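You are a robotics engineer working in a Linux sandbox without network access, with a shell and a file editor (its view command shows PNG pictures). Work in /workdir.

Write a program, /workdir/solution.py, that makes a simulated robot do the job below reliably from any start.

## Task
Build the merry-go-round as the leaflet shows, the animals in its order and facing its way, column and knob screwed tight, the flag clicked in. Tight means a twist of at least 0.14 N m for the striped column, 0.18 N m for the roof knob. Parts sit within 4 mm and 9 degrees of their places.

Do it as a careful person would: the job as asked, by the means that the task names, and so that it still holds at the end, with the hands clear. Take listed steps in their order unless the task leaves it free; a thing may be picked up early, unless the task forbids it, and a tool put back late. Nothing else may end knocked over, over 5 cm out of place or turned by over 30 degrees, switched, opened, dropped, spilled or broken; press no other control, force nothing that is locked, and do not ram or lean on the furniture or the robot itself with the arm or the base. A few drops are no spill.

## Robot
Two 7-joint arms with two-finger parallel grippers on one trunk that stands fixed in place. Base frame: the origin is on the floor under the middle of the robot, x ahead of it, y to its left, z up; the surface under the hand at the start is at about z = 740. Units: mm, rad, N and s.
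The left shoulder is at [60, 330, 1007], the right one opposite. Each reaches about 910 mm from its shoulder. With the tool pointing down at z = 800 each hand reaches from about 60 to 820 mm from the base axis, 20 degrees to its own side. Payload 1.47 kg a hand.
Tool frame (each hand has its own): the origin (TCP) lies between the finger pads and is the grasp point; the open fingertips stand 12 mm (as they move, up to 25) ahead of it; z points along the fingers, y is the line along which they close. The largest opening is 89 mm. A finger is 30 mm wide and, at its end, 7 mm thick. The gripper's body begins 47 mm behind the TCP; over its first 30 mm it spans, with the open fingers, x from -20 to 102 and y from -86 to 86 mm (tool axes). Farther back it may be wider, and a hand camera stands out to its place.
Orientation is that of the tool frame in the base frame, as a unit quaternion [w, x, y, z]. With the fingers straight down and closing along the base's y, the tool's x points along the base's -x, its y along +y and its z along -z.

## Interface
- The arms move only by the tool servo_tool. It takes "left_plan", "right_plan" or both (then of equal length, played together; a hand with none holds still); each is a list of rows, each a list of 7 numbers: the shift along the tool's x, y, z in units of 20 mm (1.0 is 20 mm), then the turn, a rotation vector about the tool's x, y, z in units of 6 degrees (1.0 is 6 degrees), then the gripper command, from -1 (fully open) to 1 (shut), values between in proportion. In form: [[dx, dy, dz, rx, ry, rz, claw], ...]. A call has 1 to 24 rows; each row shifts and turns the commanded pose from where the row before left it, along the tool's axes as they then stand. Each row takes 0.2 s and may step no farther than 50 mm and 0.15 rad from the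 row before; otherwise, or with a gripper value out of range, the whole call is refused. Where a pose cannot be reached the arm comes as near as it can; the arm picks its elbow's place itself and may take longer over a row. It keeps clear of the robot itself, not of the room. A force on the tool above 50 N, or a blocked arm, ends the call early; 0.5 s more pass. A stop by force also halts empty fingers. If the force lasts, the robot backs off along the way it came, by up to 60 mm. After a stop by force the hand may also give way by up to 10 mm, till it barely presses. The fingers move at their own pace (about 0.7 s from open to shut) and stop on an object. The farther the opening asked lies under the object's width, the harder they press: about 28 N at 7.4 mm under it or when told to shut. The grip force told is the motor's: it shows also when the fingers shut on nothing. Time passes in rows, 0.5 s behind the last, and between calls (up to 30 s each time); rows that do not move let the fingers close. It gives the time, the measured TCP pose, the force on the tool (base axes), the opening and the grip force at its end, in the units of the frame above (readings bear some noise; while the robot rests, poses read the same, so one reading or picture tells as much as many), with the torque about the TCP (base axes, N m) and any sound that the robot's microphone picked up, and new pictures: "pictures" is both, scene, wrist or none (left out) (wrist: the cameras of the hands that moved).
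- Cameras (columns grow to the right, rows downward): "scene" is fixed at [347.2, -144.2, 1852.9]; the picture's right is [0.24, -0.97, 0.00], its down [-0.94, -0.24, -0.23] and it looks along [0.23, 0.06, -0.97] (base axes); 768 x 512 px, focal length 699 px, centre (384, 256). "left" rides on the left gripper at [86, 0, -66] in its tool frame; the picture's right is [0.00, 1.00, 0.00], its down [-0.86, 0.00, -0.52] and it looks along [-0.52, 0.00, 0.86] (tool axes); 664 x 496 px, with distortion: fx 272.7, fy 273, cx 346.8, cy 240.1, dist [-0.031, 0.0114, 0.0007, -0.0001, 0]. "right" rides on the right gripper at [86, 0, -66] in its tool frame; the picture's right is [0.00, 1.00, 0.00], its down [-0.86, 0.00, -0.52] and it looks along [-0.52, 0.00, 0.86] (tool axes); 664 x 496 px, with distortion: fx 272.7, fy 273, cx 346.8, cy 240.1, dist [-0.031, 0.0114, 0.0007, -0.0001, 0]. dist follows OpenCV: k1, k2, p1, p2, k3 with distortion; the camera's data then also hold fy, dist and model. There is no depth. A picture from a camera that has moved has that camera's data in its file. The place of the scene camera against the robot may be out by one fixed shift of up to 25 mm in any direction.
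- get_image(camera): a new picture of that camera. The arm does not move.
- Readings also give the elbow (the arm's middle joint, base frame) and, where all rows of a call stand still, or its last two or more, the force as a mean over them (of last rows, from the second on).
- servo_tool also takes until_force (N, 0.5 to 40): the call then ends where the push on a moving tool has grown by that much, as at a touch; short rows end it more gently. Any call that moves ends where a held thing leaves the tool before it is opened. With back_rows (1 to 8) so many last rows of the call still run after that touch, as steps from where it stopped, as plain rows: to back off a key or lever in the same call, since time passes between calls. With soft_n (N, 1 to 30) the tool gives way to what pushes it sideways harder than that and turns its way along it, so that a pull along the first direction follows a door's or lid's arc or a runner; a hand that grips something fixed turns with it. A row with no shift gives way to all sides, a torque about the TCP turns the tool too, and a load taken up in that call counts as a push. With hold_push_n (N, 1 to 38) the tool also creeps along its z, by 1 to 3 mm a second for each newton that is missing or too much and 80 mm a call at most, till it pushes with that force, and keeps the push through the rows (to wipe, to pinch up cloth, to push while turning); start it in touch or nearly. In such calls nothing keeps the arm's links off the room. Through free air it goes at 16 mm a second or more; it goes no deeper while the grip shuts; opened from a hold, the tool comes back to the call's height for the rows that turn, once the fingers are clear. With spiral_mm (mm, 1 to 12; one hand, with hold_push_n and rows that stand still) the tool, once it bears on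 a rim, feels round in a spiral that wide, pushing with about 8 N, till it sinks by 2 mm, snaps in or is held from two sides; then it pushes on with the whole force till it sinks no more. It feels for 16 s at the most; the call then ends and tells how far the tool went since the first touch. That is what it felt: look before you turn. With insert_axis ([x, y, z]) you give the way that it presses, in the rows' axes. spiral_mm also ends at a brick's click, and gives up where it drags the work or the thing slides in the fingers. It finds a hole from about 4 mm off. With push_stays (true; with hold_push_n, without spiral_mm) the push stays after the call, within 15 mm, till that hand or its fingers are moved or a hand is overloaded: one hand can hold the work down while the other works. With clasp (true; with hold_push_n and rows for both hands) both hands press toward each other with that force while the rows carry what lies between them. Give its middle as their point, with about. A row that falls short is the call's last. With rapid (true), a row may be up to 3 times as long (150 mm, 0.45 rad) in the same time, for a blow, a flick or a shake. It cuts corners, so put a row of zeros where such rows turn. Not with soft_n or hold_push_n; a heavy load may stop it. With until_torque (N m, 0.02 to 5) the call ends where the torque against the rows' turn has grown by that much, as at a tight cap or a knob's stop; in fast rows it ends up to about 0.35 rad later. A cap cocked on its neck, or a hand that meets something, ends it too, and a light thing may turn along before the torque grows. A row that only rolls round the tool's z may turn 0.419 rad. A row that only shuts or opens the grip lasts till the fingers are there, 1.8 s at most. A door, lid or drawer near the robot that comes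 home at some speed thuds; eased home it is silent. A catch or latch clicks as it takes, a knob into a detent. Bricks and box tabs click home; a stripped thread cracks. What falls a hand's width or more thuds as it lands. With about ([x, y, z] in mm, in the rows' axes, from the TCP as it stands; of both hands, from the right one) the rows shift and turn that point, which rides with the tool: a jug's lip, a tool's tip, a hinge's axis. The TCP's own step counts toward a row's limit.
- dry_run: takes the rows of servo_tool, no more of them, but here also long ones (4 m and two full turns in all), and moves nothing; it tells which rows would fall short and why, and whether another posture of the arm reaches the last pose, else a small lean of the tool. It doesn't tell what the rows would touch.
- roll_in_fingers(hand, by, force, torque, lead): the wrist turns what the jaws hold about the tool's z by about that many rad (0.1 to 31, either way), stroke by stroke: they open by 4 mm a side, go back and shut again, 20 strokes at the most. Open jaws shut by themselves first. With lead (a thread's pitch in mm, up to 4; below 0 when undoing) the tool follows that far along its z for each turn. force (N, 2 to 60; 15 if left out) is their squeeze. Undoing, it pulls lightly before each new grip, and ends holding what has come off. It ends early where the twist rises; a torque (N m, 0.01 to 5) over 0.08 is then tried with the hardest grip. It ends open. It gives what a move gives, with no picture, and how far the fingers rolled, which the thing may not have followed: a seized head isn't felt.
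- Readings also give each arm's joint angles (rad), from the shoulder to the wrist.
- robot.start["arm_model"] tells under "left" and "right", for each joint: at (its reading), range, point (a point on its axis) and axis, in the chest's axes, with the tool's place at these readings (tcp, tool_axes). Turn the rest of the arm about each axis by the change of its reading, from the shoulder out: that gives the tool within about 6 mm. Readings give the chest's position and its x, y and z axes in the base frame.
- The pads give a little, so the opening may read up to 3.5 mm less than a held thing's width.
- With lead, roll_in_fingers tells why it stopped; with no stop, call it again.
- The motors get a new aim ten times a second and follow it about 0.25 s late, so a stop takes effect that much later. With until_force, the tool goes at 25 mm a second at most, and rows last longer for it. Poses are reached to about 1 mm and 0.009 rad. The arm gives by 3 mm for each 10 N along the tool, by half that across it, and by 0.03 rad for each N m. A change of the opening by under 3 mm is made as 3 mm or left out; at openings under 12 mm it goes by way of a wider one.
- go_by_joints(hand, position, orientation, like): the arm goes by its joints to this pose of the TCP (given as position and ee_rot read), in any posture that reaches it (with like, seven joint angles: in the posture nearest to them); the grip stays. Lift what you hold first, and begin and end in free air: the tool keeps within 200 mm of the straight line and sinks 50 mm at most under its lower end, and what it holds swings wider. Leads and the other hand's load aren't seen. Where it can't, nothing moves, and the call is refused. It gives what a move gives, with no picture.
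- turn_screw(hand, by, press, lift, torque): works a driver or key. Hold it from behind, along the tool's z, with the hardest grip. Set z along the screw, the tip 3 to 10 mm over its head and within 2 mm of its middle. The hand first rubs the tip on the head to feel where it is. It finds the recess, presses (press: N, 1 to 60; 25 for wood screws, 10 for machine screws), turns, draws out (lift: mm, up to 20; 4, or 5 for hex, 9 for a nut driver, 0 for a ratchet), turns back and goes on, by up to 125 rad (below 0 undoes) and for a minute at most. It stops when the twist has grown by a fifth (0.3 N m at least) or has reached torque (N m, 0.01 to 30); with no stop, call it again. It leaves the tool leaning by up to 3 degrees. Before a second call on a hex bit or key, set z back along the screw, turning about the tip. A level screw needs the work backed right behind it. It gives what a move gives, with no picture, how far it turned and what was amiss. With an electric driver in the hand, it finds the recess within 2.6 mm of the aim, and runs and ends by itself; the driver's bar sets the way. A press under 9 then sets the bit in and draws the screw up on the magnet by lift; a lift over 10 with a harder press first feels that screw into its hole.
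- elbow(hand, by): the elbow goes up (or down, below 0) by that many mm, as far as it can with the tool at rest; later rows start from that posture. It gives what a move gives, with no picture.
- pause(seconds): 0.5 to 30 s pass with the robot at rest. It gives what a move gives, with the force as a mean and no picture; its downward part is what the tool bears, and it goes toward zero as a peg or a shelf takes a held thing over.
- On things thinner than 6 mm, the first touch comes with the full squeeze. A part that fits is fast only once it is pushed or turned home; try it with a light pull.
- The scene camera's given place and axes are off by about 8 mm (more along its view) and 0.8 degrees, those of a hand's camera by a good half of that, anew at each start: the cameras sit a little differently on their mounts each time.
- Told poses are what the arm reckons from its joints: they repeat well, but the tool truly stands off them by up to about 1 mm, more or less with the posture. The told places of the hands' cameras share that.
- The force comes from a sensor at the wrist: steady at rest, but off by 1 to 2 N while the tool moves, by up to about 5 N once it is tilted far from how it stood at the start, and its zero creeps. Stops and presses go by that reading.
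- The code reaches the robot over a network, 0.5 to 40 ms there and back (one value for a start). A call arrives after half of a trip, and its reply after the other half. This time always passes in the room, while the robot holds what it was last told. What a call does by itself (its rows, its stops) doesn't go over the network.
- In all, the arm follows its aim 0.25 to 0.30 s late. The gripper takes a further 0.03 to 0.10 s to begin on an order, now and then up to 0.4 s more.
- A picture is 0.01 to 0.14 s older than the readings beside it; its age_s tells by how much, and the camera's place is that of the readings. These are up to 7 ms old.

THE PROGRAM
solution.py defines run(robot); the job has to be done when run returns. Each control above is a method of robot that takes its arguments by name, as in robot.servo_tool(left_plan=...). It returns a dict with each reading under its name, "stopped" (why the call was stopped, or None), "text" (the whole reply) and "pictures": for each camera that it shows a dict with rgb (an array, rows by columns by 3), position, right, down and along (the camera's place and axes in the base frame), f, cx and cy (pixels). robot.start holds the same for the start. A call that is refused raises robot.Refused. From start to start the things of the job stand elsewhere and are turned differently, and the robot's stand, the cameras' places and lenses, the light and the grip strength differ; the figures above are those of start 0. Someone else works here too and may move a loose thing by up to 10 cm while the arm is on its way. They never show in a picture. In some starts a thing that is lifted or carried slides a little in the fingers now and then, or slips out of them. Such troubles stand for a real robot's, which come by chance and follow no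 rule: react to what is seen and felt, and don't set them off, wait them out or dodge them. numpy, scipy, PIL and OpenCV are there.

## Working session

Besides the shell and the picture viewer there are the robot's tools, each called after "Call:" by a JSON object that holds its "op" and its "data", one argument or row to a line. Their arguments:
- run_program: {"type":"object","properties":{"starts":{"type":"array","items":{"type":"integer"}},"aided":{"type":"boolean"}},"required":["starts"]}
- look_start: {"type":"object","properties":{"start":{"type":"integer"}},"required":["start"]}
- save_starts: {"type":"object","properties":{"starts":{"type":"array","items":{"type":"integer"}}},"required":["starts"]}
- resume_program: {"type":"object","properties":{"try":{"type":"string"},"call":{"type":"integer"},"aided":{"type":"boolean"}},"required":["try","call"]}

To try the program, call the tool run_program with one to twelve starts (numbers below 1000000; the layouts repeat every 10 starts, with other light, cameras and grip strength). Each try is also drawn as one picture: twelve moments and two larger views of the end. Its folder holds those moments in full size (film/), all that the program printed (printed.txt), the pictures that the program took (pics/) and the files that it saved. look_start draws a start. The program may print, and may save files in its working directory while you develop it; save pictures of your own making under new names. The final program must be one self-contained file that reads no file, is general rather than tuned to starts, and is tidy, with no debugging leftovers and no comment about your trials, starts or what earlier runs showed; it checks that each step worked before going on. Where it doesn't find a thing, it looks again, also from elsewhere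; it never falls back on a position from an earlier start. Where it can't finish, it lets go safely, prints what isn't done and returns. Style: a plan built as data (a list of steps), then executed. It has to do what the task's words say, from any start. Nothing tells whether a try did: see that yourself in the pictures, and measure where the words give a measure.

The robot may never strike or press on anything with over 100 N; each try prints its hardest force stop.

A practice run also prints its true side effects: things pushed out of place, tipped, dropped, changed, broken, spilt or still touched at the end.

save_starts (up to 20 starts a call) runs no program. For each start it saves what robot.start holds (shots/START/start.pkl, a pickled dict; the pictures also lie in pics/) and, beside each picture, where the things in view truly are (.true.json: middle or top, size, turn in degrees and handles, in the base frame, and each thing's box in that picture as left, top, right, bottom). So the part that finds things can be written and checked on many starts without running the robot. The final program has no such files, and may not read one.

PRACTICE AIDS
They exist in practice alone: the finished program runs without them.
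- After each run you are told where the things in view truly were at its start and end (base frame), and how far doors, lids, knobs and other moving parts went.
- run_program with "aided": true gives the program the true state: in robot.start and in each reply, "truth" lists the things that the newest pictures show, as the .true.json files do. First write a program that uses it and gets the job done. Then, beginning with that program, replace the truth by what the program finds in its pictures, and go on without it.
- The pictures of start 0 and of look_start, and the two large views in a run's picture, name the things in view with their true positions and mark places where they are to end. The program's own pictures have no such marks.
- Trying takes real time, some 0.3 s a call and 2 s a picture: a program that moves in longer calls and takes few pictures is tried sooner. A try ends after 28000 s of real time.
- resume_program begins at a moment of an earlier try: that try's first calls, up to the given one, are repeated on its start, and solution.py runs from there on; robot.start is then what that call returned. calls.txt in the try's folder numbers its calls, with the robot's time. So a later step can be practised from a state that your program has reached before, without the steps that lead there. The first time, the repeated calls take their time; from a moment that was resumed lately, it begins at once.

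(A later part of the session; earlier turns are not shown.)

```bash
cd /workdir && cat dev/45_parts.py dev/trace.py
```

```text
# ---------------------------------------------------------------------------------------------------- parts

ROUND, SQUARE, ONE_WAY = 0.0, math.pi / 2, 2 * math.pi


@dataclass(eq=False)
class Grip:
    """A way to take a part, in the part's own frame."""
    name: tuple
    tool: np.ndarray            # the hand's pose once the fingers have shut
    pick: np.ndarray            # its pose before: shutting may swivel the part square to the pads
    point: np.ndarray           # the middle between the pads
    width: float
    opening: float
    spare: float                # how much higher the part may be taken
    cost: float
    final: bool                 # good for fitting the part, not only for moving it

    def over_table(self, T):
        """This grip on a part at the pose T, raised till the fingers clear the table; None if too little is left."""
        short = max(0.0, *(TABLE_Z + 1.4 - lowest(T @ self.pick, gap).min() for gap in (self.width, self.opening)))
        if short > self.spare:
            return None
        tool, pick = (shifted(hand, T[2, :3] * short) for hand in (self.tool, self.pick))
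        return replace(self, tool=tool, pick=pick, cost=self.cost + short / max(self.spare, 1))


def grips(point, width, bite, turns, tilts, best=0, spare=0, skews=((0, 0),), corner=False, final=range(-180, 180)):
    """Grips across a point that lies `bite` behind the fingertips, or at their lower corner; angles are in degrees.

    The camera's side is turned about the part's z by each of the turns, and the hand is tilted that way by each of the
    tilts.  Skews (yaw, roll) are what the hand may be out of square by as it shuts.
    """
    found, point = [], np.array(point, float)
    for turn, tilt, (yaw, roll) in itertools.product(turns, tilts, skews):
        R = hand_rotation(rad(turn), rad(tilt), rad(turn))
        aside, lean = (-11 * np.sign(tilt), rad(abs(tilt))) if corner else (0, 0)
        tool = pose(point - R @ (aside, 0, fingertip(width) - (bite - 4.5 * math.sin(lean)) / math.cos(lean)), R)
        pick = turned(tool, Z * rad(yaw) + level(rad(turn)) * rad(roll), point)
        skew = abs(yaw) + abs(roll)
        found.append(Grip((width, turn, tilt, yaw, roll), tool, pick, point, width, width + 14 + 0.6 * skew, spare,
                          min(((tilt - best) / 25) ** 2, 3) + skew / 15, tilt in final))
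    return found


@dataclass
class Kind:
    colours: tuple              # the first one marks it out
    period: float               # the turn about its z after which it looks the same
    rests: list                 # its own directions that point up as it is laid out ...
    falls: list = ()            # ... and those that may after a fall
    grips: list = ()
    lift: float = 0.0           # how high it stands over the table as it is laid out
    core: float = 0.0           # the radius of its shaft, which is not of its colours


ALL_ROUND, FOUR_SIDES = range(0, 360, 20), range(0, 360, 90)
UPSIDE_DOWN = unit((1e-3, 0, -1))


def edge_stances(outline):
    """The directions that point up when a flat figure stands on its edge in any other way than on its feet."""
    moments, hull = cv2.moments(np.float32(outline)), cv2.convexHull(np.float32(outline))[:, 0]
    centre = np.array([moments['m10'], moments['m01']]) / moments['m00']
    feet = [a + unit(b - a) * ((centre - a) @ unit(b - a)) for a, b in zip(hull, np.roll(hull, 1, 0))
            if 4 < (centre - a) @ unit(b - a) < norm(b - a) - 4]
    return [unit((x, 0, z)) for x, z in centre - feet if abs(x) > 1]


def animal_kind(name, colour, waist):
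    """An animal is fitted with the fingers on its flanks, and turned over with them on its two ends, at its waist."""
    skews = list(itertools.product((0, 22, -22), (0, 14, -14)))
    body = [x for x, z in OUTLINES[name] if abs(z - waist) < 15]
    middle, length = (min(body) + max(body)) / 2, round(np.ptp(body))
    endwise = (grips((middle, 0, waist - 8.5), length, 0, (90, 270), (57,), spare=0.6, final=())
               + grips((middle, 0, waist), length, 6, (90, 270), (90, -90), final=())
               + grips((middle, 0, waist), length, 1, (90, 270), (-123, 147), spare=5, final=()))
    return Kind((colour,), ONE_WAY, [Z], [Y, -Y, *edge_stances(OUTLINES[name])],
                grips((0, 0, 30), 20, 7, (0, 180), (-25, 0, 18, 36), 36, 3, skews)
                + grips((0, 0, 30), 20, 7, (0, 180), (-50, 50, -90, 90, -125, 125), 50, 3, final=())
                + [replace(grip, opening=FULL_GAP) for grip in endwise])


def upright_grips(height, width, bite, tilts=(0, 12, 24, -14), **options):
    return grips((0, 0, height), width, bite, ALL_ROUND, tilts, spare=1, corner=True, **options)


def rim_grips():
    """Grips over and under the roof's rim, to turn it over. The hand comes in steeply; the roof tips as it shuts."""
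    point, found = np.array([85.0, 0.0, 6.0]), []
    for facing in (90, 270):
        tool = backed(pose(point, hand_rotation(rad(facing), rad(98), math.pi)), fingertip(12) - 11)
        found.append(Grip(('rim', facing), tool, turned(tool, Y * rad(24), point), point, 12, 38, 3, 0, False))
    return found


KINDS = {
    'base': Kind(('blue',), ROUND, [Z], core=9.5),
    'bearing ring': Kind(('white',), ROUND, [Z], [], upright_grips(5, 48, 3.2)),
    'platform': Kind(('yellow',), SQUARE, [Z], [], upright_grips(26, 42, 7.5)),
    'column': Kind(('teal', 'white', 'green'), ROUND, [X], [Z],
                   grips((0, 0, 60), 32, 8, range(0, 360, 10), (60, 75, 90, 105, 120, -60, -90, -120), 84, 5),
                   core=4.2),
    'pole': Kind(('yellow',), SQUARE, [Z], [unit((1, 0, -0.05))],
                 grips((0, 0, 99), 10, 12, FOUR_SIDES, (-25, -12, 0, 12, 25, 40, 55, 70, 90), -5)
                 + grips((0, 0, 96), 10, 3, FOUR_SIDES, (60, 75, 91), spare=7.5), lift=8),
    'pony': animal_kind('pony', 'white', 24),
    'elephant': animal_kind('elephant', 'blue', 37),
    'rabbit': animal_kind('rabbit', 'pink', 32),
    'lion': animal_kind('lion', 'orange', 41),
    'roof': Kind(('red', 'white'), ROUND, [Z], [unit((0.37, 0, 1)), UPSIDE_DOWN],
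                 upright_grips(41, 36, 7) + rim_grips()),
    'crown ring': Kind(('green',), ROUND, [Z], [], upright_grips(5, 42, 3.2)),
    'knob': Kind(('yellow',), ROUND, [Z], [X, UPSIDE_DOWN, unit((5.1, 0, -3.9))],
                 upright_grips(12, 29, 8, (0, 15, 30, -15), final=(0,))
                 + grips((0, 0, 17.5), 29, 4, (180,), (57,), final=())
                 + grips((0, 0, 10.5), 29, 0, (0,), (-33,), final=())
                 + grips((0, 0, 10), 29, 6, (0, 180), (90, -90), final=())
                 + grips((0, 0, 9), 29, 2, (180,), (147,), spare=2, final=())
                 + grips((0, 0, 9), 29, 2, (0,), (-123,), spare=2, final=())),
    'flag': Kind(('purple',), ONE_WAY, [unit((-0.21, 1, 0)), unit((-0.21, -1, 0))], [],
                 grips((0, 0, 27), 16, 5, (66, 78, 90, 270, 282, 294), (78, 90, 102), 90, 3)
                 + grips((0, 0, 27), 16, 5, (90, 102, 114, 246, 258, 270), (-78, -90, -102), -90, 3, final=()),
                 core=3.2),
    'holder': Kind(('wood',), math.pi, [Z]),
    'leaflet': Kind(('white',), ONE_WAY, [Z]),
}


class Part:
    """A thing on the table: what it is, and where it was last seen."""

    def __init__(self, name, shape=None):
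        self.name, self.shape, self.kind = name, shape or SHAPES[name], KINDS[name]
        self.plain = np.hypot(*self.shape.points[:, :2].T) < self.kind.core
        coloured = self.shape.points[~self.plain]
        self.heart, self.extents = (coloured.min(0) + coloured.max(0)) / 2, np.sort(np.ptp(coloured, axis=0))
        self.broad = self.shape.radius > 90     # in a hand, it blocks the view of that hand's camera
        self.pose = None
        self.lost_at = None     # the spot of the table over which it was lost; till it is examined, it may lie any way
        self.built = False      # it is in its place in the toy
        self.slot = None        # for a pole or an animal, the platform's hole that it took; they count anticlockwise
        self.turns = 0.0        # how often it has been turned on its thread

    @property
    def middle(self):
        return apply(self.pose, self.heart)

    @property
    def racked(self):
        return self.kind.lift > 0 and self.pose[2, 2] > 0.98

    @property
    def handy(self):
        """The stance in which it is best set down."""
        ups = self.kind.falls if self.kind.lift else self.kind.rests
        return self.resting(max(ups, key=lambda up: self.pose[2, :3] @ up))

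    @property
    def stances(self):
        return [self.resting(up) for up in (*self.kind.rests, *(() if self.lost_at is None else self.kind.falls))]

    def strayed(self, T):
        """Whether it is farther from the pose T than a second measuring would account for."""
        return norm(self.middle - apply(T, self.heart)) > 15 or apart(T, self.pose)[1] > 0.3

    def lose(self):
        if self.pose is not None:
            self.lost_at = np.r_[self.middle[:2], TABLE_Z]
        self.pose, self.built, self.slot, self.turns = None, False, None, 0.0

    def resting(self, up):
        """A pose in which it rests on the table with its own direction `up` pointing up."""
        R = rot(turn_between(up, Z))
        return pose((0, 0, TABLE_Z - (self.shape.corners @ R[2]).min() + (self.kind.lift if up[2] > 0.99 else 0)), R)

    def ups(self):
        """Directions of its own, spread over all that make a difference to how it looks when they point up."""
        if self.kind.period == ONE_WAY:
            return [level(2.4 * k) * math.sqrt(1 - z * z) + Z * z for k, z in enumerate(np.linspace(-0.98, 0.98, 50))]
        return [level(roll) * math.sin(angle) + Z * math.cos(angle)
                for roll in {0, self.kind.period / 2} for angle in np.linspace(0.01, 3.13, 13)]

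    def moved(self, T, point, yaw=0.0):
        """The pose T, turned about the vertical and slid along the table till the part's middle is over the point."""
        heart = apply(T, self.heart)
        return shifted(turned(T, Z * yaw, heart), np.r_[point[:2] - heart[:2], 0])

    def yaws(self, T):
        """The turns about the vertical by which it would look different from what it does at the pose T."""
        period = self.kind.period if abs(T[2, 2]) > 0.98 else ONE_WAY
        count = {ROUND: 1, SQUARE: 13}.get(period, 24)
        return wrap(np.arange(count) * period / count, period or 1)

    def handles(self):
        """The direction in which it is longest, and points along that by which to shift it, each with its cost."""
        cloud = apply(self.pose, self.shape.cloud)
        along = np.linalg.svd(cloud - cloud.mean(0), full_matrices=False)[2][0]
        return along, [(cloud.mean(0) + along * share * self.extents[2], 2 * abs(share)) for share in (0, 0.27, -0.27)]

    def clutches(self):
        """Rough grips on it, whichever way it lies; they are good enough to carry it to a better place."""
        found, cloud, (along, handles) = [], apply(self.pose, self.shape.cloud), self.handles()
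        for (spot, cost), turn, tilt in itertools.product(handles, range(0, 360, 18), (0, 25, 42, 55, -25)):
            facing = heading(along) + rad(turn)
            R = hand_rotation(facing, rad(tilt), facing)
            bottom = cloud[np.abs((cloud - spot) @ level(facing)) < 22, 2].min() + 2
            for height in sorted({bottom, max(bottom, spot[2] - 6)}):
                tips = pose(np.r_[spot[:2], height + 15.5 * abs(R[2, 0])] + 8 * np.sign(tilt) * level(facing), R)
                x, y, z = apply(inv(tips), cloud).T
                sure, swept = y[(np.abs(x) < 12) & (z < -2)], y[(np.abs(x) < 19) & (z < 3)]
                if len(sure) > 10 and 8 < np.ptp(sure) < FULL_GAP:
                    middle, width = (sure.min() + sure.max()) / 2, round(np.ptp(sure))
                    opening, tips = 2 * np.abs(swept - middle).max() + 13, inv(self.pose) @ tips @ pose(Y * middle)
                    tool, slack = backed(tips, fingertip(width)), opening - 13 - width
                    found.append(Grip(('clutch', turn % 180), tool, tool, tips[:3, 3], width, opening, 3,
                                      cost + (tilt / 35) ** 2 + width / 15 + slack / 8 + (height > bottom), False))
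        return [grip for grip in found if grip.opening < FULL_GAP]

    def presses(self, space):
        """Poses of the shut fingertips just over it, leaning any way; pressed down, they can drag it along."""
        found, cloud = [], apply(self.pose, self.shape.cloud)
        leans = [(0, 0), (25, 0), (25, 180), (45, 0), (62, 0), (20, 90), (20, -90), (38, 90), (38, -90),
                 (45, 45), (45, -45)]
        for (spot, cost), facing, (tilt, side) in itertools.product(self.handles()[1], range(0, 360, 30), leans):
            top = (cloud[:, 2] - 5 * np.maximum(np.linalg.norm((cloud - spot)[:, :2], axis=1) - 8, 0)).max()
            R = hand_rotation(rad(facing), rad(tilt), rad(facing + side))
            tip = np.r_[np.sign(R[2, :2].round(3)) * (-14, -6), fingertip(0)]
            touch = pose(np.r_[spot[:2], top] - R @ tip, R)
            T, room = inv(self.pose) @ shifted(touch, Z * 7), space.hand_room(touch, 0)
            if room > 7:
                found.append(Grip(('press',), T, T, self.heart, 0, 0, 0, cost + 1.5 + 16 / room + tilt / 60, False))
        return found




# ---- development trace (not part of the final program)
import pickle, time, traceback
np.set_printoptions(suppress=True, linewidth=200, precision=1)
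DEV = dict(depth=0, n=0, truth={}, t0=time.process_time(), pics=0)
TRUE_NAMES = {'merry-go-round base': 'base', 'round platform': 'platform', 'square pole': 'pole', 'striped roof': 'roof', 'striped column': 'column', 'roof knob': 'knob', 'peg flag': 'flag'}
def log(*a):
    with open('log.txt', 'a') as f: print(f"{DEV['n']:4d}" + ' ' * DEV['depth'], *a, file=f)
def extra(l): return ' | '.join(x.split('; the commanded pose')[0][:170] for x in l['text'].split('\n') if not x.startswith(('left_', 'right_', 'chest', 'time', 'pictures', 'truth')) and 'joints allow' not in x)
def brief(v):
    if isinstance(v, Arm): return v.side[0].upper()
    if isinstance(v, Part): return v.name
    if isinstance(v, Step): return v.part
    if isinstance(v, Grip): return str(v.name)
    if isinstance(v, Site): return f"site({v.host and v.host.name},{v.slot})"
    if isinstance(v, Choice): return f'{v.cost:.1f} {brief(v.arm)} {brief(v.grip)} {brief(v.site)} spin {v.spin}'
    if isinstance(v, View): return 'v%d' % v.number
    if isinstance(v, np.ndarray) and v.shape == (4, 4): return f'{v[:3, 3].round().astype(int)}z{(v[:3, 2] * 10).round().astype(int)}x{(v[:3, 0] * 10).round().astype(int)}'
    if isinstance(v, float): return f'{v:.2f}'
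    if isinstance(v, tuple) and len(v) < 4: return '(' + ','.join(map(brief, v)) + ')'
    if isinstance(v, list): return f'[{len(v)}]'
    return str(v)[:60]
def off(part):
    ts = [t for t in DEV['truth'].get(part.name, [])]
    if part.pose is None or not ts: return ''
    c = apply(part.pose, part.shape.corners); mid = apply(part.pose, part.shape.middle)
    t = min(ts, key=lambda t: norm(np.array(t['centre']) - mid))
    return f"{part.name} off {mid - t['centre']} yaw {np.degrees(wrap(heading(part.pose[:, 0]) - rad(t['yaw']), part.kind.period or 1e-9)):.0f} tilt {t['tilt']}/{np.degrees(math.acos(min(1, part.pose[2, 2]))):.1f}"
def traced(cls, name, after=None, quiet=False):
    f = getattr(cls, name)
    def g(self, *a, **k):
        if not quiet: log(name, *map(brief, a))
        DEV['depth'] += 1
        try:
            r = f(self, *a, **k)
        except Trouble as e:
            if not hasattr(e, 'told'): e.told = 1; log('!!', type(e).__name__, e)
            raise
        finally:
            DEV['depth'] -= 1
        if quiet: log(name, *map(brief, a), '->', brief(r), after(self, *a) if after else '')
        return r
    setattr(cls, name, g)
for _n in 'calibrate_camera inspect pick line_up enter lower turn_tight make_handy relay spin straddle recover confirm seek look_round haul set_down drag clear_site unwind put_back let_down dig_out take_off_beside'.split():
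    if hasattr(Builder, _n): traced(Builder, _n)
traced(Builder, 'sink', lambda s, a, site, b: f'h {site.height(a.load):.1f} F {a.read("contact_force")}', True); traced(Builder, "arrange", quiet=True); traced(Builder, 'lookout', quiet=True); traced(Builder, 'starts_thread', lambda s, a: f'{a.tool[:3, 3]} F {a.read("contact_force")}', True); traced(Builder, 'push_home', quiet=True)
traced(Table, 'relocate', lambda s, v, p: off(p), True); traced(Table, 'track_upright', lambda s, v, p: off(p), True)
traced(Table, 'track_load', lambda s, v: off(v.arm.load), True); traced(Table, 'track_toy', lambda s, v, *a: off(s['platform'] if s['platform'].built else s['base']), True)
traced(Table, 'discover', lambda s, *a: ([(p.name, [(t['centre'], t['tilt']) for t in DEV['truth'].get(p.name, [])][:4 if p.lost_at is not None else 0]) for p in s.missing], [(off(p), p.middle.round()) for p in s.parts if p.lost_at is not None and p.pose is not None]), True)
_travel = Builder.travel
def travel(self, arm, goal):
    try: _travel(self, arm, goal)
    except Trouble as e: log('travel failed', brief(arm), brief(arm.aim), brief(goal), arm.read('joint angles'), e); raise
Builder.travel = travel
_look = Arm.look
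def look(self):
    v = _look(self); v.number = DEV['n']; DEV['pics'] += 1
    if self.load and DEV['truth'].get(self.load.name):
        t = min(DEV['truth'][self.load.name], key=lambda t: norm(np.array(t['centre']) - self.load.middle)); c = apply(inv(self.tool), t['centre'])
        if DEV.get('held') is not self.taken_from: DEV['held'], DEV['c'] = self.taken_from, apply(self.hold, self.load.shape.middle)
        if norm(c - DEV['c']) > 2.2: log('?? SLID', self.load.name, c - DEV['c'], 'down is', -self.tool[2, :3], 'tilt', t['tilt'])
        DEV['c'] = c
    pickle.dump(dict(DEV['picture'][self.side], tool=self.tool, gap=self.gap, side=self.side, truth=DEV['raw'], mount=self.mount, gain=self.gain, load=self.load and (self.load.name, self.hold, vars(self.grip)), parts=[(p.name, p.pose, p.built, p.slot) for p in DEV['builder'].table.parts]), open(f'v{v.number}.pkl', 'wb'))
    return v
Arm.look = look
class Spy:
    def __init__(s, robot): s.robot = robot; s.start = robot.start; s.Refused = robot.Refused
    def __getattr__(s, name):
        def call(**k):
            DEV['n'] += 1; r = getattr(s.robot, name)(**k)
            if name == 'get_image':
                DEV['picture'], DEV['raw'] = r['pictures'], r.get('truth'); DEV['truth'] = {}
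                for t in r.get('truth') or []: DEV['truth'].setdefault(TRUE_NAMES.get(t['name'], t['name'].replace('wooden ', '')), []).append(t)
            elif name == 'elbow': log('elbow', k['hand'][0], round(k['by']), np.array(r[k['hand'] + '_joint angles']))
            elif name == 'dry_run':
                if 'fall short' in r['text']: log('dry', r['text'][:200].replace('\n', ' '))
            else:
                side = k.get('hand') or ('left' if 'left_plan' in k else 'right'); e = extra(r).replace('the force on the tool changed by as much as was asked', 'touch')
                if e or name != 'servo_tool' or 'hold_push_n' in k or DEV.get('e'): log(name[:5], side[0], np.array(r[side + '_position']), 'F', np.array(r[side + '_contact_force']), 'gap', r[side + '_finger_gap'], e)
                DEV['e'] = 'touch' in e
            DEV['time'] = r.get('time', DEV.get('time'))
            if (DEV['time'] or 0) > DEV.get('until', 600): log('!! time cap'); print('time cap'); raise SystemExit
            return r
        return call
_attempt = Builder.attempt
def attempt(self, job):
    step = job.step; number = [k for k, s in enumerate(PLAN) if s is step][0]
    if number < DEV.get('skip', 0) and not job.tries:
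        job.part, job.fast, job.checked, job.tries, job.arm = self.table.all(step.part, built=True)[max(0, number - 3) * (step.part == 'pole')], True, True, 1, self.arms[0]
        return
    if not job.tries:
        state = dict(step=number, parts=[(p.pose, p.built, p.slot) for p in self.table.parts], arms=[(a.mount, a.gain, a.opening) for a in self.arms], n=DEV['n'], time=DEV.get('time'))
        pickle.dump(state, open(f'state{number}.pkl', 'wb'))
        log(f"== step {number} {step.part} t={DEV.get('time')} cpu={time.process_time() - DEV['t0']:.0f} pics={DEV['pics']}")
        if number >= STOP: raise SystemExit
        DEV['until'] = (DEV.get('time') or 1e5) + 1100
    try: _attempt(self, job)
    except Trouble: raise
    except Exception: log('!! Error', traceback.format_exc()); raise
Builder.attempt = attempt
_survey = Builder.survey
def survey(self):
    DEV['builder'] = self
    if RESUME:
        state = pickle.loads(RESUME); DEV['skip'], DEV['n'] = state['step'], state['n']; DEV['time'] = state.get('time')
        for p, v in zip(self.table.parts, state['parts']): p.pose, p.built, p.slot = v
        for a, v in zip(self.arms, state['arms']): a.mount, a.gain, a.opening = v
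        return
    _survey(self)
    for a in self.arms: log('mount', a.mount[:3, 3], np.degrees(rotvec(a.mount)))
Builder.survey = survey
_run = run
def run(robot):
    try: _run(Spy(robot))
    except SystemExit: pass
    except Exception: log(traceback.format_exc()); print(traceback.format_exc()[-300:])
    log(f"== end t={DEV.get('time')} cpu={time.process_time() - DEV['t0']:.0f} pics={DEV['pics']}")
BASES = np.array([[809, -43, 553, -39, 723, 103], [838, 8, 611, -50, 758, 199], [834, 25, 590, -29, 745, 234], [819, -178, 588, -65, 735, 150], [841, -28, 555, -31, 733, 243], [830, 53, 590, -30, 749, 188], [828, -31, 517, -12, 743, 121], [812, -62, 623, -166, 731, 110], [806, -100, 579, -52, 748, 249], [841, 151, 530, 76, 764, 305]])
_servo = Arm.servo
def servo(arm, poses, **options):
    if arm.load and DROP and not options and arm.taken_from is not None:
        base = DEV['builder'].table['base'].pose[:3, 3]
        todo = practice()
        rng = np.random.default_rng(int(arm.taken_from[0, 3] * 100))
        far = rng.uniform(0.1, 0.9) * min(500, norm((arm.taken_from[:3, 3] - base)[:2]))
        ks = [k for k, T in enumerate(poses) if norm((apply(T @ arm.hold, arm.load.heart) - apply(arm.taken_from, arm.load.heart))[:2]) > far]
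        if arm.load.name in todo and ks:
            todo.remove(arm.load.name); _servo(arm, poses[:ks[0] + 1]); log('?? practice drop', arm.load.name, arm.load.middle)
            tilt = arm.aim[:3, 1] * rng.uniform(-0.25, 0.25) * (0.4 if arm.load.broad else 1)
            _servo(arm, line(arm.aim, turned(arm.aim, tilt, arm.load.middle)))
            arm.opening = arm.gap + 12; _servo(arm, [arm.aim]); arm.opening = 0; _servo(arm, [arm.aim])
            if arm.load: raise Trouble('practice drop failed')
    return _servo(arm, poses, **options)
Arm.servo = servo
def practice():
    return DEV.setdefault('drops', DROP.get('L%d' % np.linalg.norm(BASES - np.ravel([DEV['builder'].table[n].pose[:2, 3] for n in ('leaflet', 'base', 'holder')]), axis=1).argmin(), '').split(',')) if DROP else []
_enter = Builder.enter
def enter(self, arm, site, step):
    if step.part + '@' in practice():
        practice().remove(step.part + '@'); rng = np.random.default_rng(DEV['n']); c = self.table['platform'].pose[:3, 3]; sp = self.space(arm); best = None
        for _ in range(150):
            spot = c + rng.uniform(30, 52) * level(heading(site.pose[:3, 3] - c) + rng.uniform(-1.1, 1.1))
            top = arm.load.moved(arm.aim @ arm.hold, spot, rng.uniform(-.8, .8)) @ inv(arm.hold); k = -1
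            if arm.joints.solve([top])[1][0] < 6 and sp.lets_pass(arm, [arm.aim, top], 7):
                k = 0
                while k < 9 and sp.room(arm, shifted(top, -Z * 10 * (k + 1))) > 7: k += 1
            if k >= 0 and (best is None or k - norm(spot - c) / 8 > best[0]): best = k - norm(spot - c) / 8, top, shifted(top, -Z * 10 * k)
        if best:
            arm.follow([best[1], best[1], best[2], best[2]]); log('?? practice drop on the platform', arm.load.name, arm.load.middle - c)
            arm.opening = arm.gap + 6; _servo(arm, [arm.aim]); _servo(arm, line(arm.aim, best[1], 15) + [best[1]]); arm.opening = 0; _servo(arm, [arm.aim])
            if arm.load: raise Trouble('practice drop failed')
    return _enter(self, arm, site, step)
Builder.enter = enter
_approach = Builder.approach
def approach(self, arm, part, grip):
    _approach(self, arm, part, grip)
    for mark, depth in (('_', 24), ('-', 15)):
        if part.name + mark in practice() and grip.final and not part.built:
            practice().remove(part.name + mark); arm.shift(Z * depth, 8); arm.follow([arm.aim]); part.pose = shifted(part.pose, Z * depth); log('?? practice hang', part.name, depth); DEV['hang'] = depth; break
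Builder.approach = approach
_lift = Builder.lift
def lift(self, arm):
    if DEV.get('hang'): arm.taken_from = shifted(arm.taken_from, -Z * DEV.pop('hang'))
    _lift(self, arm)
Builder.lift = lift
```

```bash
cd /workdir && cat tmp/e.py && grep -n "taken_from" dev/[0-9]*.py && cat tmp/sim2.py | head -80
```

```text
def sub(f,a,b):
    import glob
    p=glob.glob('/workdir/dev/'+f+'*')[0]; s=open(p).read(); assert s.count(a)>=1,(f,a); open(p,'w').write(s.replace(a,b))
def cut(f,a,b,new):
    import glob
    p=glob.glob('/workdir/dev/'+f+'*')[0]; s=open(p).read(); i=s.index(a); j=s.index(b,i+1) if b else len(s); open(p,'w').write(s[:i]+new+s[j:])
dev/40_arm.py:97:        self.hold = self.taken_from = None  # ... its pose in the tool frame, and the one it had on the table
dev/40_arm.py:140:            self.grip, self.taken_from = replace(self.grip, width=self.gap), None
dev/80_builder.py:264:        arm.taken_from, arm.sounds = part.pose, []
dev/80_builder.py:405:        if site.pose[2, :3] @ arm.taken_from[2, :3] < 0.97:
dev/80_builder.py:741:        part, was = arm.load, arm.taken_from
dev/80_builder.py:763:        if arm.load and not arm.load.built and arm.taken_from is not None:
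# paper run of the dig-out
import sys; seeds=list(map(int,sys.argv[2:])); del sys.argv[2:]
exec(open('/workdir/tmp/sim.py').read())
src=open('/workdir/tmp/pl.py').read(); exec(src[src.index('def lay_on'):src.index('if __name__=',src.index('def lay_on'))])
wrapped('take_off_beside',lambda r,p:r)
_spin=Builder.spin
def spin(b,a):
    c=b.table['platform'].pose[:3,3]; on=[p for p in b.table.loose if norm((p.middle-c)[:2])<95]; _spin(b,a)
    for p in on: p.pose=turned(p.pose,Z*a,c)
for seed in seeds:
    lay=seed%10; S.rng=np.random.default_rng(seed); S.log=[]; S.truth={}; S.high=[]; S.drop={}; t0=time.time(); k=7+seed%4
    st=pickle.load(open(f'/workdir/runs/044_start{110+lay}/state{k}.pkl','rb')); R=Paper(pickle.load(open(f'/workdir/shots/{lay}/start.pkl','rb'))); S.b=b=Builder(R)
    for p,v in zip(b.table.parts,st['parts']): p.pose,p.built,p.slot=v
    p=b.table[PLAN[k].part]; p.pose=lay_on(b,p,S.rng); jobs=[Job(s) for s in PLAN[:11]]; poles=b.table.all('pole',True)
    for j in jobs[:k]: j.part,j.fast,j.checked,j.tries=poles.pop() if j.step.part=='pole' else b.table[j.step.part],True,True,1
    while (todo:=[j for j in jobs if not j.done]) and todo[0].tries<3:
        try: b.attempt(todo[0])
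        except Trouble as e: print(e); b.recover()
    print(seed,p.name,'LEFT' if todo else 'ok',[b.table[n].slot for n in RIDERS],' | '.join(' '.join(l.split()[:2]) if not l.startswith(('MSG','CLOSE')) else l[:60] for l in S.log if l.startswith(('pick','spin','MSG','CLOSE','haul True','SHORT'))),f'{time.time()-t0:.0f}s',flush=True)
```

```bash
cd /workdir && cat dev/40_arm.py
```

```text
# ---------------------------------------------------------------------------------------------------- the arms

class Trouble(Exception):
    """A step did not work out; it may be tried again."""


class Dropped(Trouble):
    """A part has left the fingers."""


class Moved(Trouble):
    """A thing is no longer where it was."""


def hand_rotation(facing, tilt=0.0, toward=0.0):
    """The hand pointing down with its camera on the side `facing`, then tilted to point along the heading `toward`."""
    return rot(np.cross(level(toward), Z) * tilt) @ np.c_[level(facing), np.cross(level(facing), Z), -Z]


class Kinematics:
    """One arm's geometry, used to tell which poses it takes with ease and to sweep it from one to the next."""

    LOW = np.array([-2.9, -1.7, -1.5, 0.68, -2.2, -1.5, -2.85])
    HIGH = np.array([2.9, 1.7, 1.5, 2.9, 2.2, 2.7, 2.85])

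    def __init__(self, start, side):
        model, chest = start['arm_model'][side], pose(start['chest position'], np.transpose(start['chest axes']))
        self.at = np.array(model['at'])
        self.points, self.axes = apply(chest, model['point']), unit(np.array(model['axis']) @ chest[:3, :3].T)
        self.tool = chest @ pose(model['tcp'], Rotation.from_matrix(np.transpose(model['tool_axes'])).as_matrix())
        self.shoulder = self.points[0]

    def forward(self, q):
        """Tool poses, and the joints' places and axes, for rows of joint angles."""
        T, points, axes = np.tile(np.eye(4), (len(q), 1, 1)), [], []
        for k in range(7):
            axes.append(T[:, :3, :3] @ self.axes[k])
            points.append(T[:, :3, :3] @ self.points[k] + T[:, :3, 3])
            T[:, :3, :3] = T[:, :3, :3] @ Rotation.from_rotvec(np.outer(q[:, k] - self.at[k], self.axes[k])).as_matrix()
            T[:, :3, 3] = points[-1] - T[:, :3, :3] @ self.points[k]
        return T @ self.tool, np.stack(points, 1), np.stack(axes, 1)

    def solve(self, poses):
        """Joint angles with the elbow up for each pose, and the strain they mean (inf where it is out of reach)."""
        poses = np.array(poses)
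        wrist = poses[:, :3, 3] - 247 * poses[:, :3, 2] - self.shoulder
        q = np.tile([0, 0.2, 0, 1.4, 0, 0.8, 0], (len(poses), 1))
        q[:, 0] = np.arctan2(wrist[:, 1], wrist[:, 0]) * np.sign(self.axes[0, 2])
        pull = 1e-4 * np.array([0, 0, 3, 0, 1, 0, 0])
        for damping in np.geomspace(0.1, 2e-4, 22):
            T, points, axes = self.forward(q)
            turn = Rotation.from_matrix(poses[:, :3, :3] @ T[:, :3, :3].transpose(0, 2, 1)).as_rotvec()
            error = np.c_[(poses[:, :3, 3] - T[:, :3, 3]) / 200, turn]
            J = np.concatenate([np.cross(axes, T[:, None, :3, 3] - points) / 200, axes], 2)
            step = np.linalg.solve(J @ J.transpose(0, 2, 1) + np.diag(pull + damping),
                                   J @ error[..., None] - (pull * q)[..., None])[..., 0]
            q += step / np.maximum(1, np.abs(step).max(1, keepdims=True) / 0.6)
            q[:, :6], q[:, 6] = np.clip(q[:, :6], self.LOW[:6], self.HIGH[:6]), wrap(q[:, 6])
        strain = ((q[:, 6] / 2.6) ** 4 + (q[:, 4] / 1.6) ** 4 + q[:, 2] ** 2 + ((q[:, 3] - 1.8) / 1.1) ** 6
                  + (np.maximum(-q[:, 5] - 0.9, 0) / 0.6) ** 2 + np.clip(0.5 - q[:, 5], 0, 0.7))
        to_other_shoulder = np.linalg.norm(points[:, 5:, :2] - self.shoulder[:2] * (1, -1), axis=2).min(1)
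        reached = (np.linalg.norm(error, axis=1) < 0.004) & (np.abs(q[:, 6]) < self.HIGH[6]) & (to_other_shoulder > 255)
        return q, np.where(reached, strain, np.inf)

    def sweep(self, A, B, qa, qb):
        """Poses from A to B along which the joints turn evenly."""
        shares = np.linspace(0, 1, 3 + int(np.abs(qb - qa).max() / 0.11))
        poses = self.forward(qa + np.outer(shares, qb - qa))[0]
        first, last = inv(poses[0]) @ A, inv(poses[-1]) @ B
        return [T @ blend(first, last, share) for T, share in zip(poses[1:], shares[1:])]


def line(A, B, step=40.0):
    """Poses in a straight line from A (left out) to B."""
    count = max(1, math.ceil(norm(B[:3, 3] - A[:3, 3]) / step), math.ceil(norm(rotvec(inv(A) @ B)) / 0.14))
    return [blend(A, B, (k + 1) / count) for k in range(count)]


def trail(way, step):
    """Poses, a step apart at most, along a way (its first pose left out)."""
    return [T for A, B in zip(way, way[1:]) for T in line(A, B, step)]


class Arm:
    """One arm with its hand: the latest readings, and the calls that move it."""

    def __init__(self, robot, side):
        self.robot, self.side, self.reply = robot, side, robot.start
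        self.outward = 1 if side == 'left' else -1
        self.joints = Kinematics(robot.start, side)
        self.home = pose((380, 400 * self.outward, 1100), hand_rotation(-self.outward, rad(55), -self.outward))
        self.aim = self.tool                # the commanded pose, from which rows count
        self.opening = self.gap             # the commanded gap
        self.mount = np.eye(4)              # how the camera sits off its told place
        self.gain = None                    # the camera's colour balance
        self.load = self.grip = None        # the part in the hand, how it was taken ...
        self.hold = self.taken_from = None  # ... its pose in the tool frame, and the one it had on the table
        self.sounds = []                    # what has been heard since it was taken

    def read(self, name):
        return np.array(self.reply[f'{self.side}_{name}'], float)

    @property
    def tool(self):
        return pose(self.read('position'), Rotation.from_quat(np.roll(self.read('ee_rot'), -1)).as_matrix())

    @property
    def gap(self):
        return float(self.read('finger_gap'))

    @property
    def slip(self):
        """How far the load has slid since it was taken."""
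        return norm(apply(self.grip.tool @ self.hold, self.grip.point) - self.grip.point)

    def rows(self, poses):
        claw = float(np.clip(1 - 2 * self.opening / FULL_GAP, -1, 1))
        steps = [inv(A) @ B for A, B in zip([self.aim] + poses, poses)]
        return [[*(step[:3, 3] / 20).tolist(), *(rotvec(step) / rad(6)).tolist(), claw] for step in steps]

    def can_follow(self, poses):
        poses = poses[::-math.ceil(len(poses) / 24)][::-1]
        try:
            return 'fall short' not in self.robot.dry_run(**{f'{self.side}_plan': self.rows(poses)})['text']
        except self.robot.Refused:
            return False

    def note(self, reply):
        self.reply = reply
        self.aim = self.tool
        self.sounds += re.findall(r'heard: (.*)', reply['text'])
        part = self.load
        if part:
            part.pose = self.tool @ self.hold
        if part and self.gap < 1.5:
            self.load = None
            part.lose()
            raise Dropped(f'the {part.name} slipped out of the fingers')
        if part and self.gap < self.grip.width - 4.5:
            self.grip, self.taken_from = replace(self.grip, width=self.gap), None
            self.hold = inv(self.tool) @ shifted(part.pose, -Z * part.shape.radius)
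            raise Moved(f'the {part.name} has slid, and hangs from the fingers')

    def servo(self, poses, **options):
        self.note(self.robot.servo_tool(**{f'{self.side}_plan': self.rows(poses)}, **options))
        short = 'out of reach' in self.reply['text']
        if not (short or self.reply['stopped'] or 'hold_push_n' in options):
            self.aim = poses[-1]
        return not self.reply['stopped'] and not (short and apart(self.tool, poses[-1])[0] > 8)

    def follow(self, poses, **options):
        """Goes through the poses, gently with a load; tells whether it got to the last."""
        poses = trail([self.aim, *poses], 20 if self.load else 48)
        return all(self.servo(poses[k:k + 24], **options) for k in range(0, len(poses), 24))

    def go(self, poses, **options):
        """Goes through poses in free air."""
        if not self.follow(poses + poses[-1:], **options):
            raise Trouble(f'the {self.side} hand was stopped on its way')

    def correct(self, goal):
        """Makes up for what the tool is off a pose that it has just been sent to."""
        self.servo([goal @ inv(self.tool) @ self.aim] * 2)

    def relax(self):
        """Takes the strain off an arm that has given way to what it pushes on."""
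        if apart(self.aim, self.tool)[0] > 2.5:
            self.follow([self.tool] * 2)

    def shift(self, offset, step=40.0, **options):
        return self.follow(line(self.aim, shifted(self.aim, offset), step), **options)

    def set_gap(self, gap):
        self.opening = gap
        self.servo([self.aim])

    def do(self, control, **arguments):
        """One of the robot's own routines for this hand."""
        try:
            self.note(getattr(self.robot, control)(hand=self.side, **arguments))
        except self.robot.Refused as refusal:
            raise Trouble(f'the {self.side} arm cannot do that: {refusal}') from None
        return self.reply['text']

    def raise_elbow(self):
        """The elbow tends to sink as the tool travels, which would in the end leave the arm in a cramped posture."""
        aim, best = self.aim, self.joints.forward(self.joints.solve([self.aim])[0])[1][0, 3]
        for _ in range(2):
            if (off := norm(self.read('elbow') - best)) > 45:
                self.do('elbow', by=min(2 * off, 250))
        if self.aim is not aim:
            self.follow([aim])              # the tool has to be at rest for a picture

    def swing(self, q):
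        """Goes by the joints into a posture; tells whether it could."""
        goal = self.joints.forward(q[None])[0][0]
        turn = np.roll(Rotation.from_matrix(goal[:3, :3]).as_quat(), 1)
        try:
            self.note(self.robot.go_by_joints(hand=self.side, position=goal[:3, 3].tolist(), orientation=turn.tolist(),
                                              like=q.tolist()))
        except self.robot.Refused:
            return False
        return True

    def look(self):
        return View(self, self.robot.get_image(camera=self.side)['pictures'][self.side])
```

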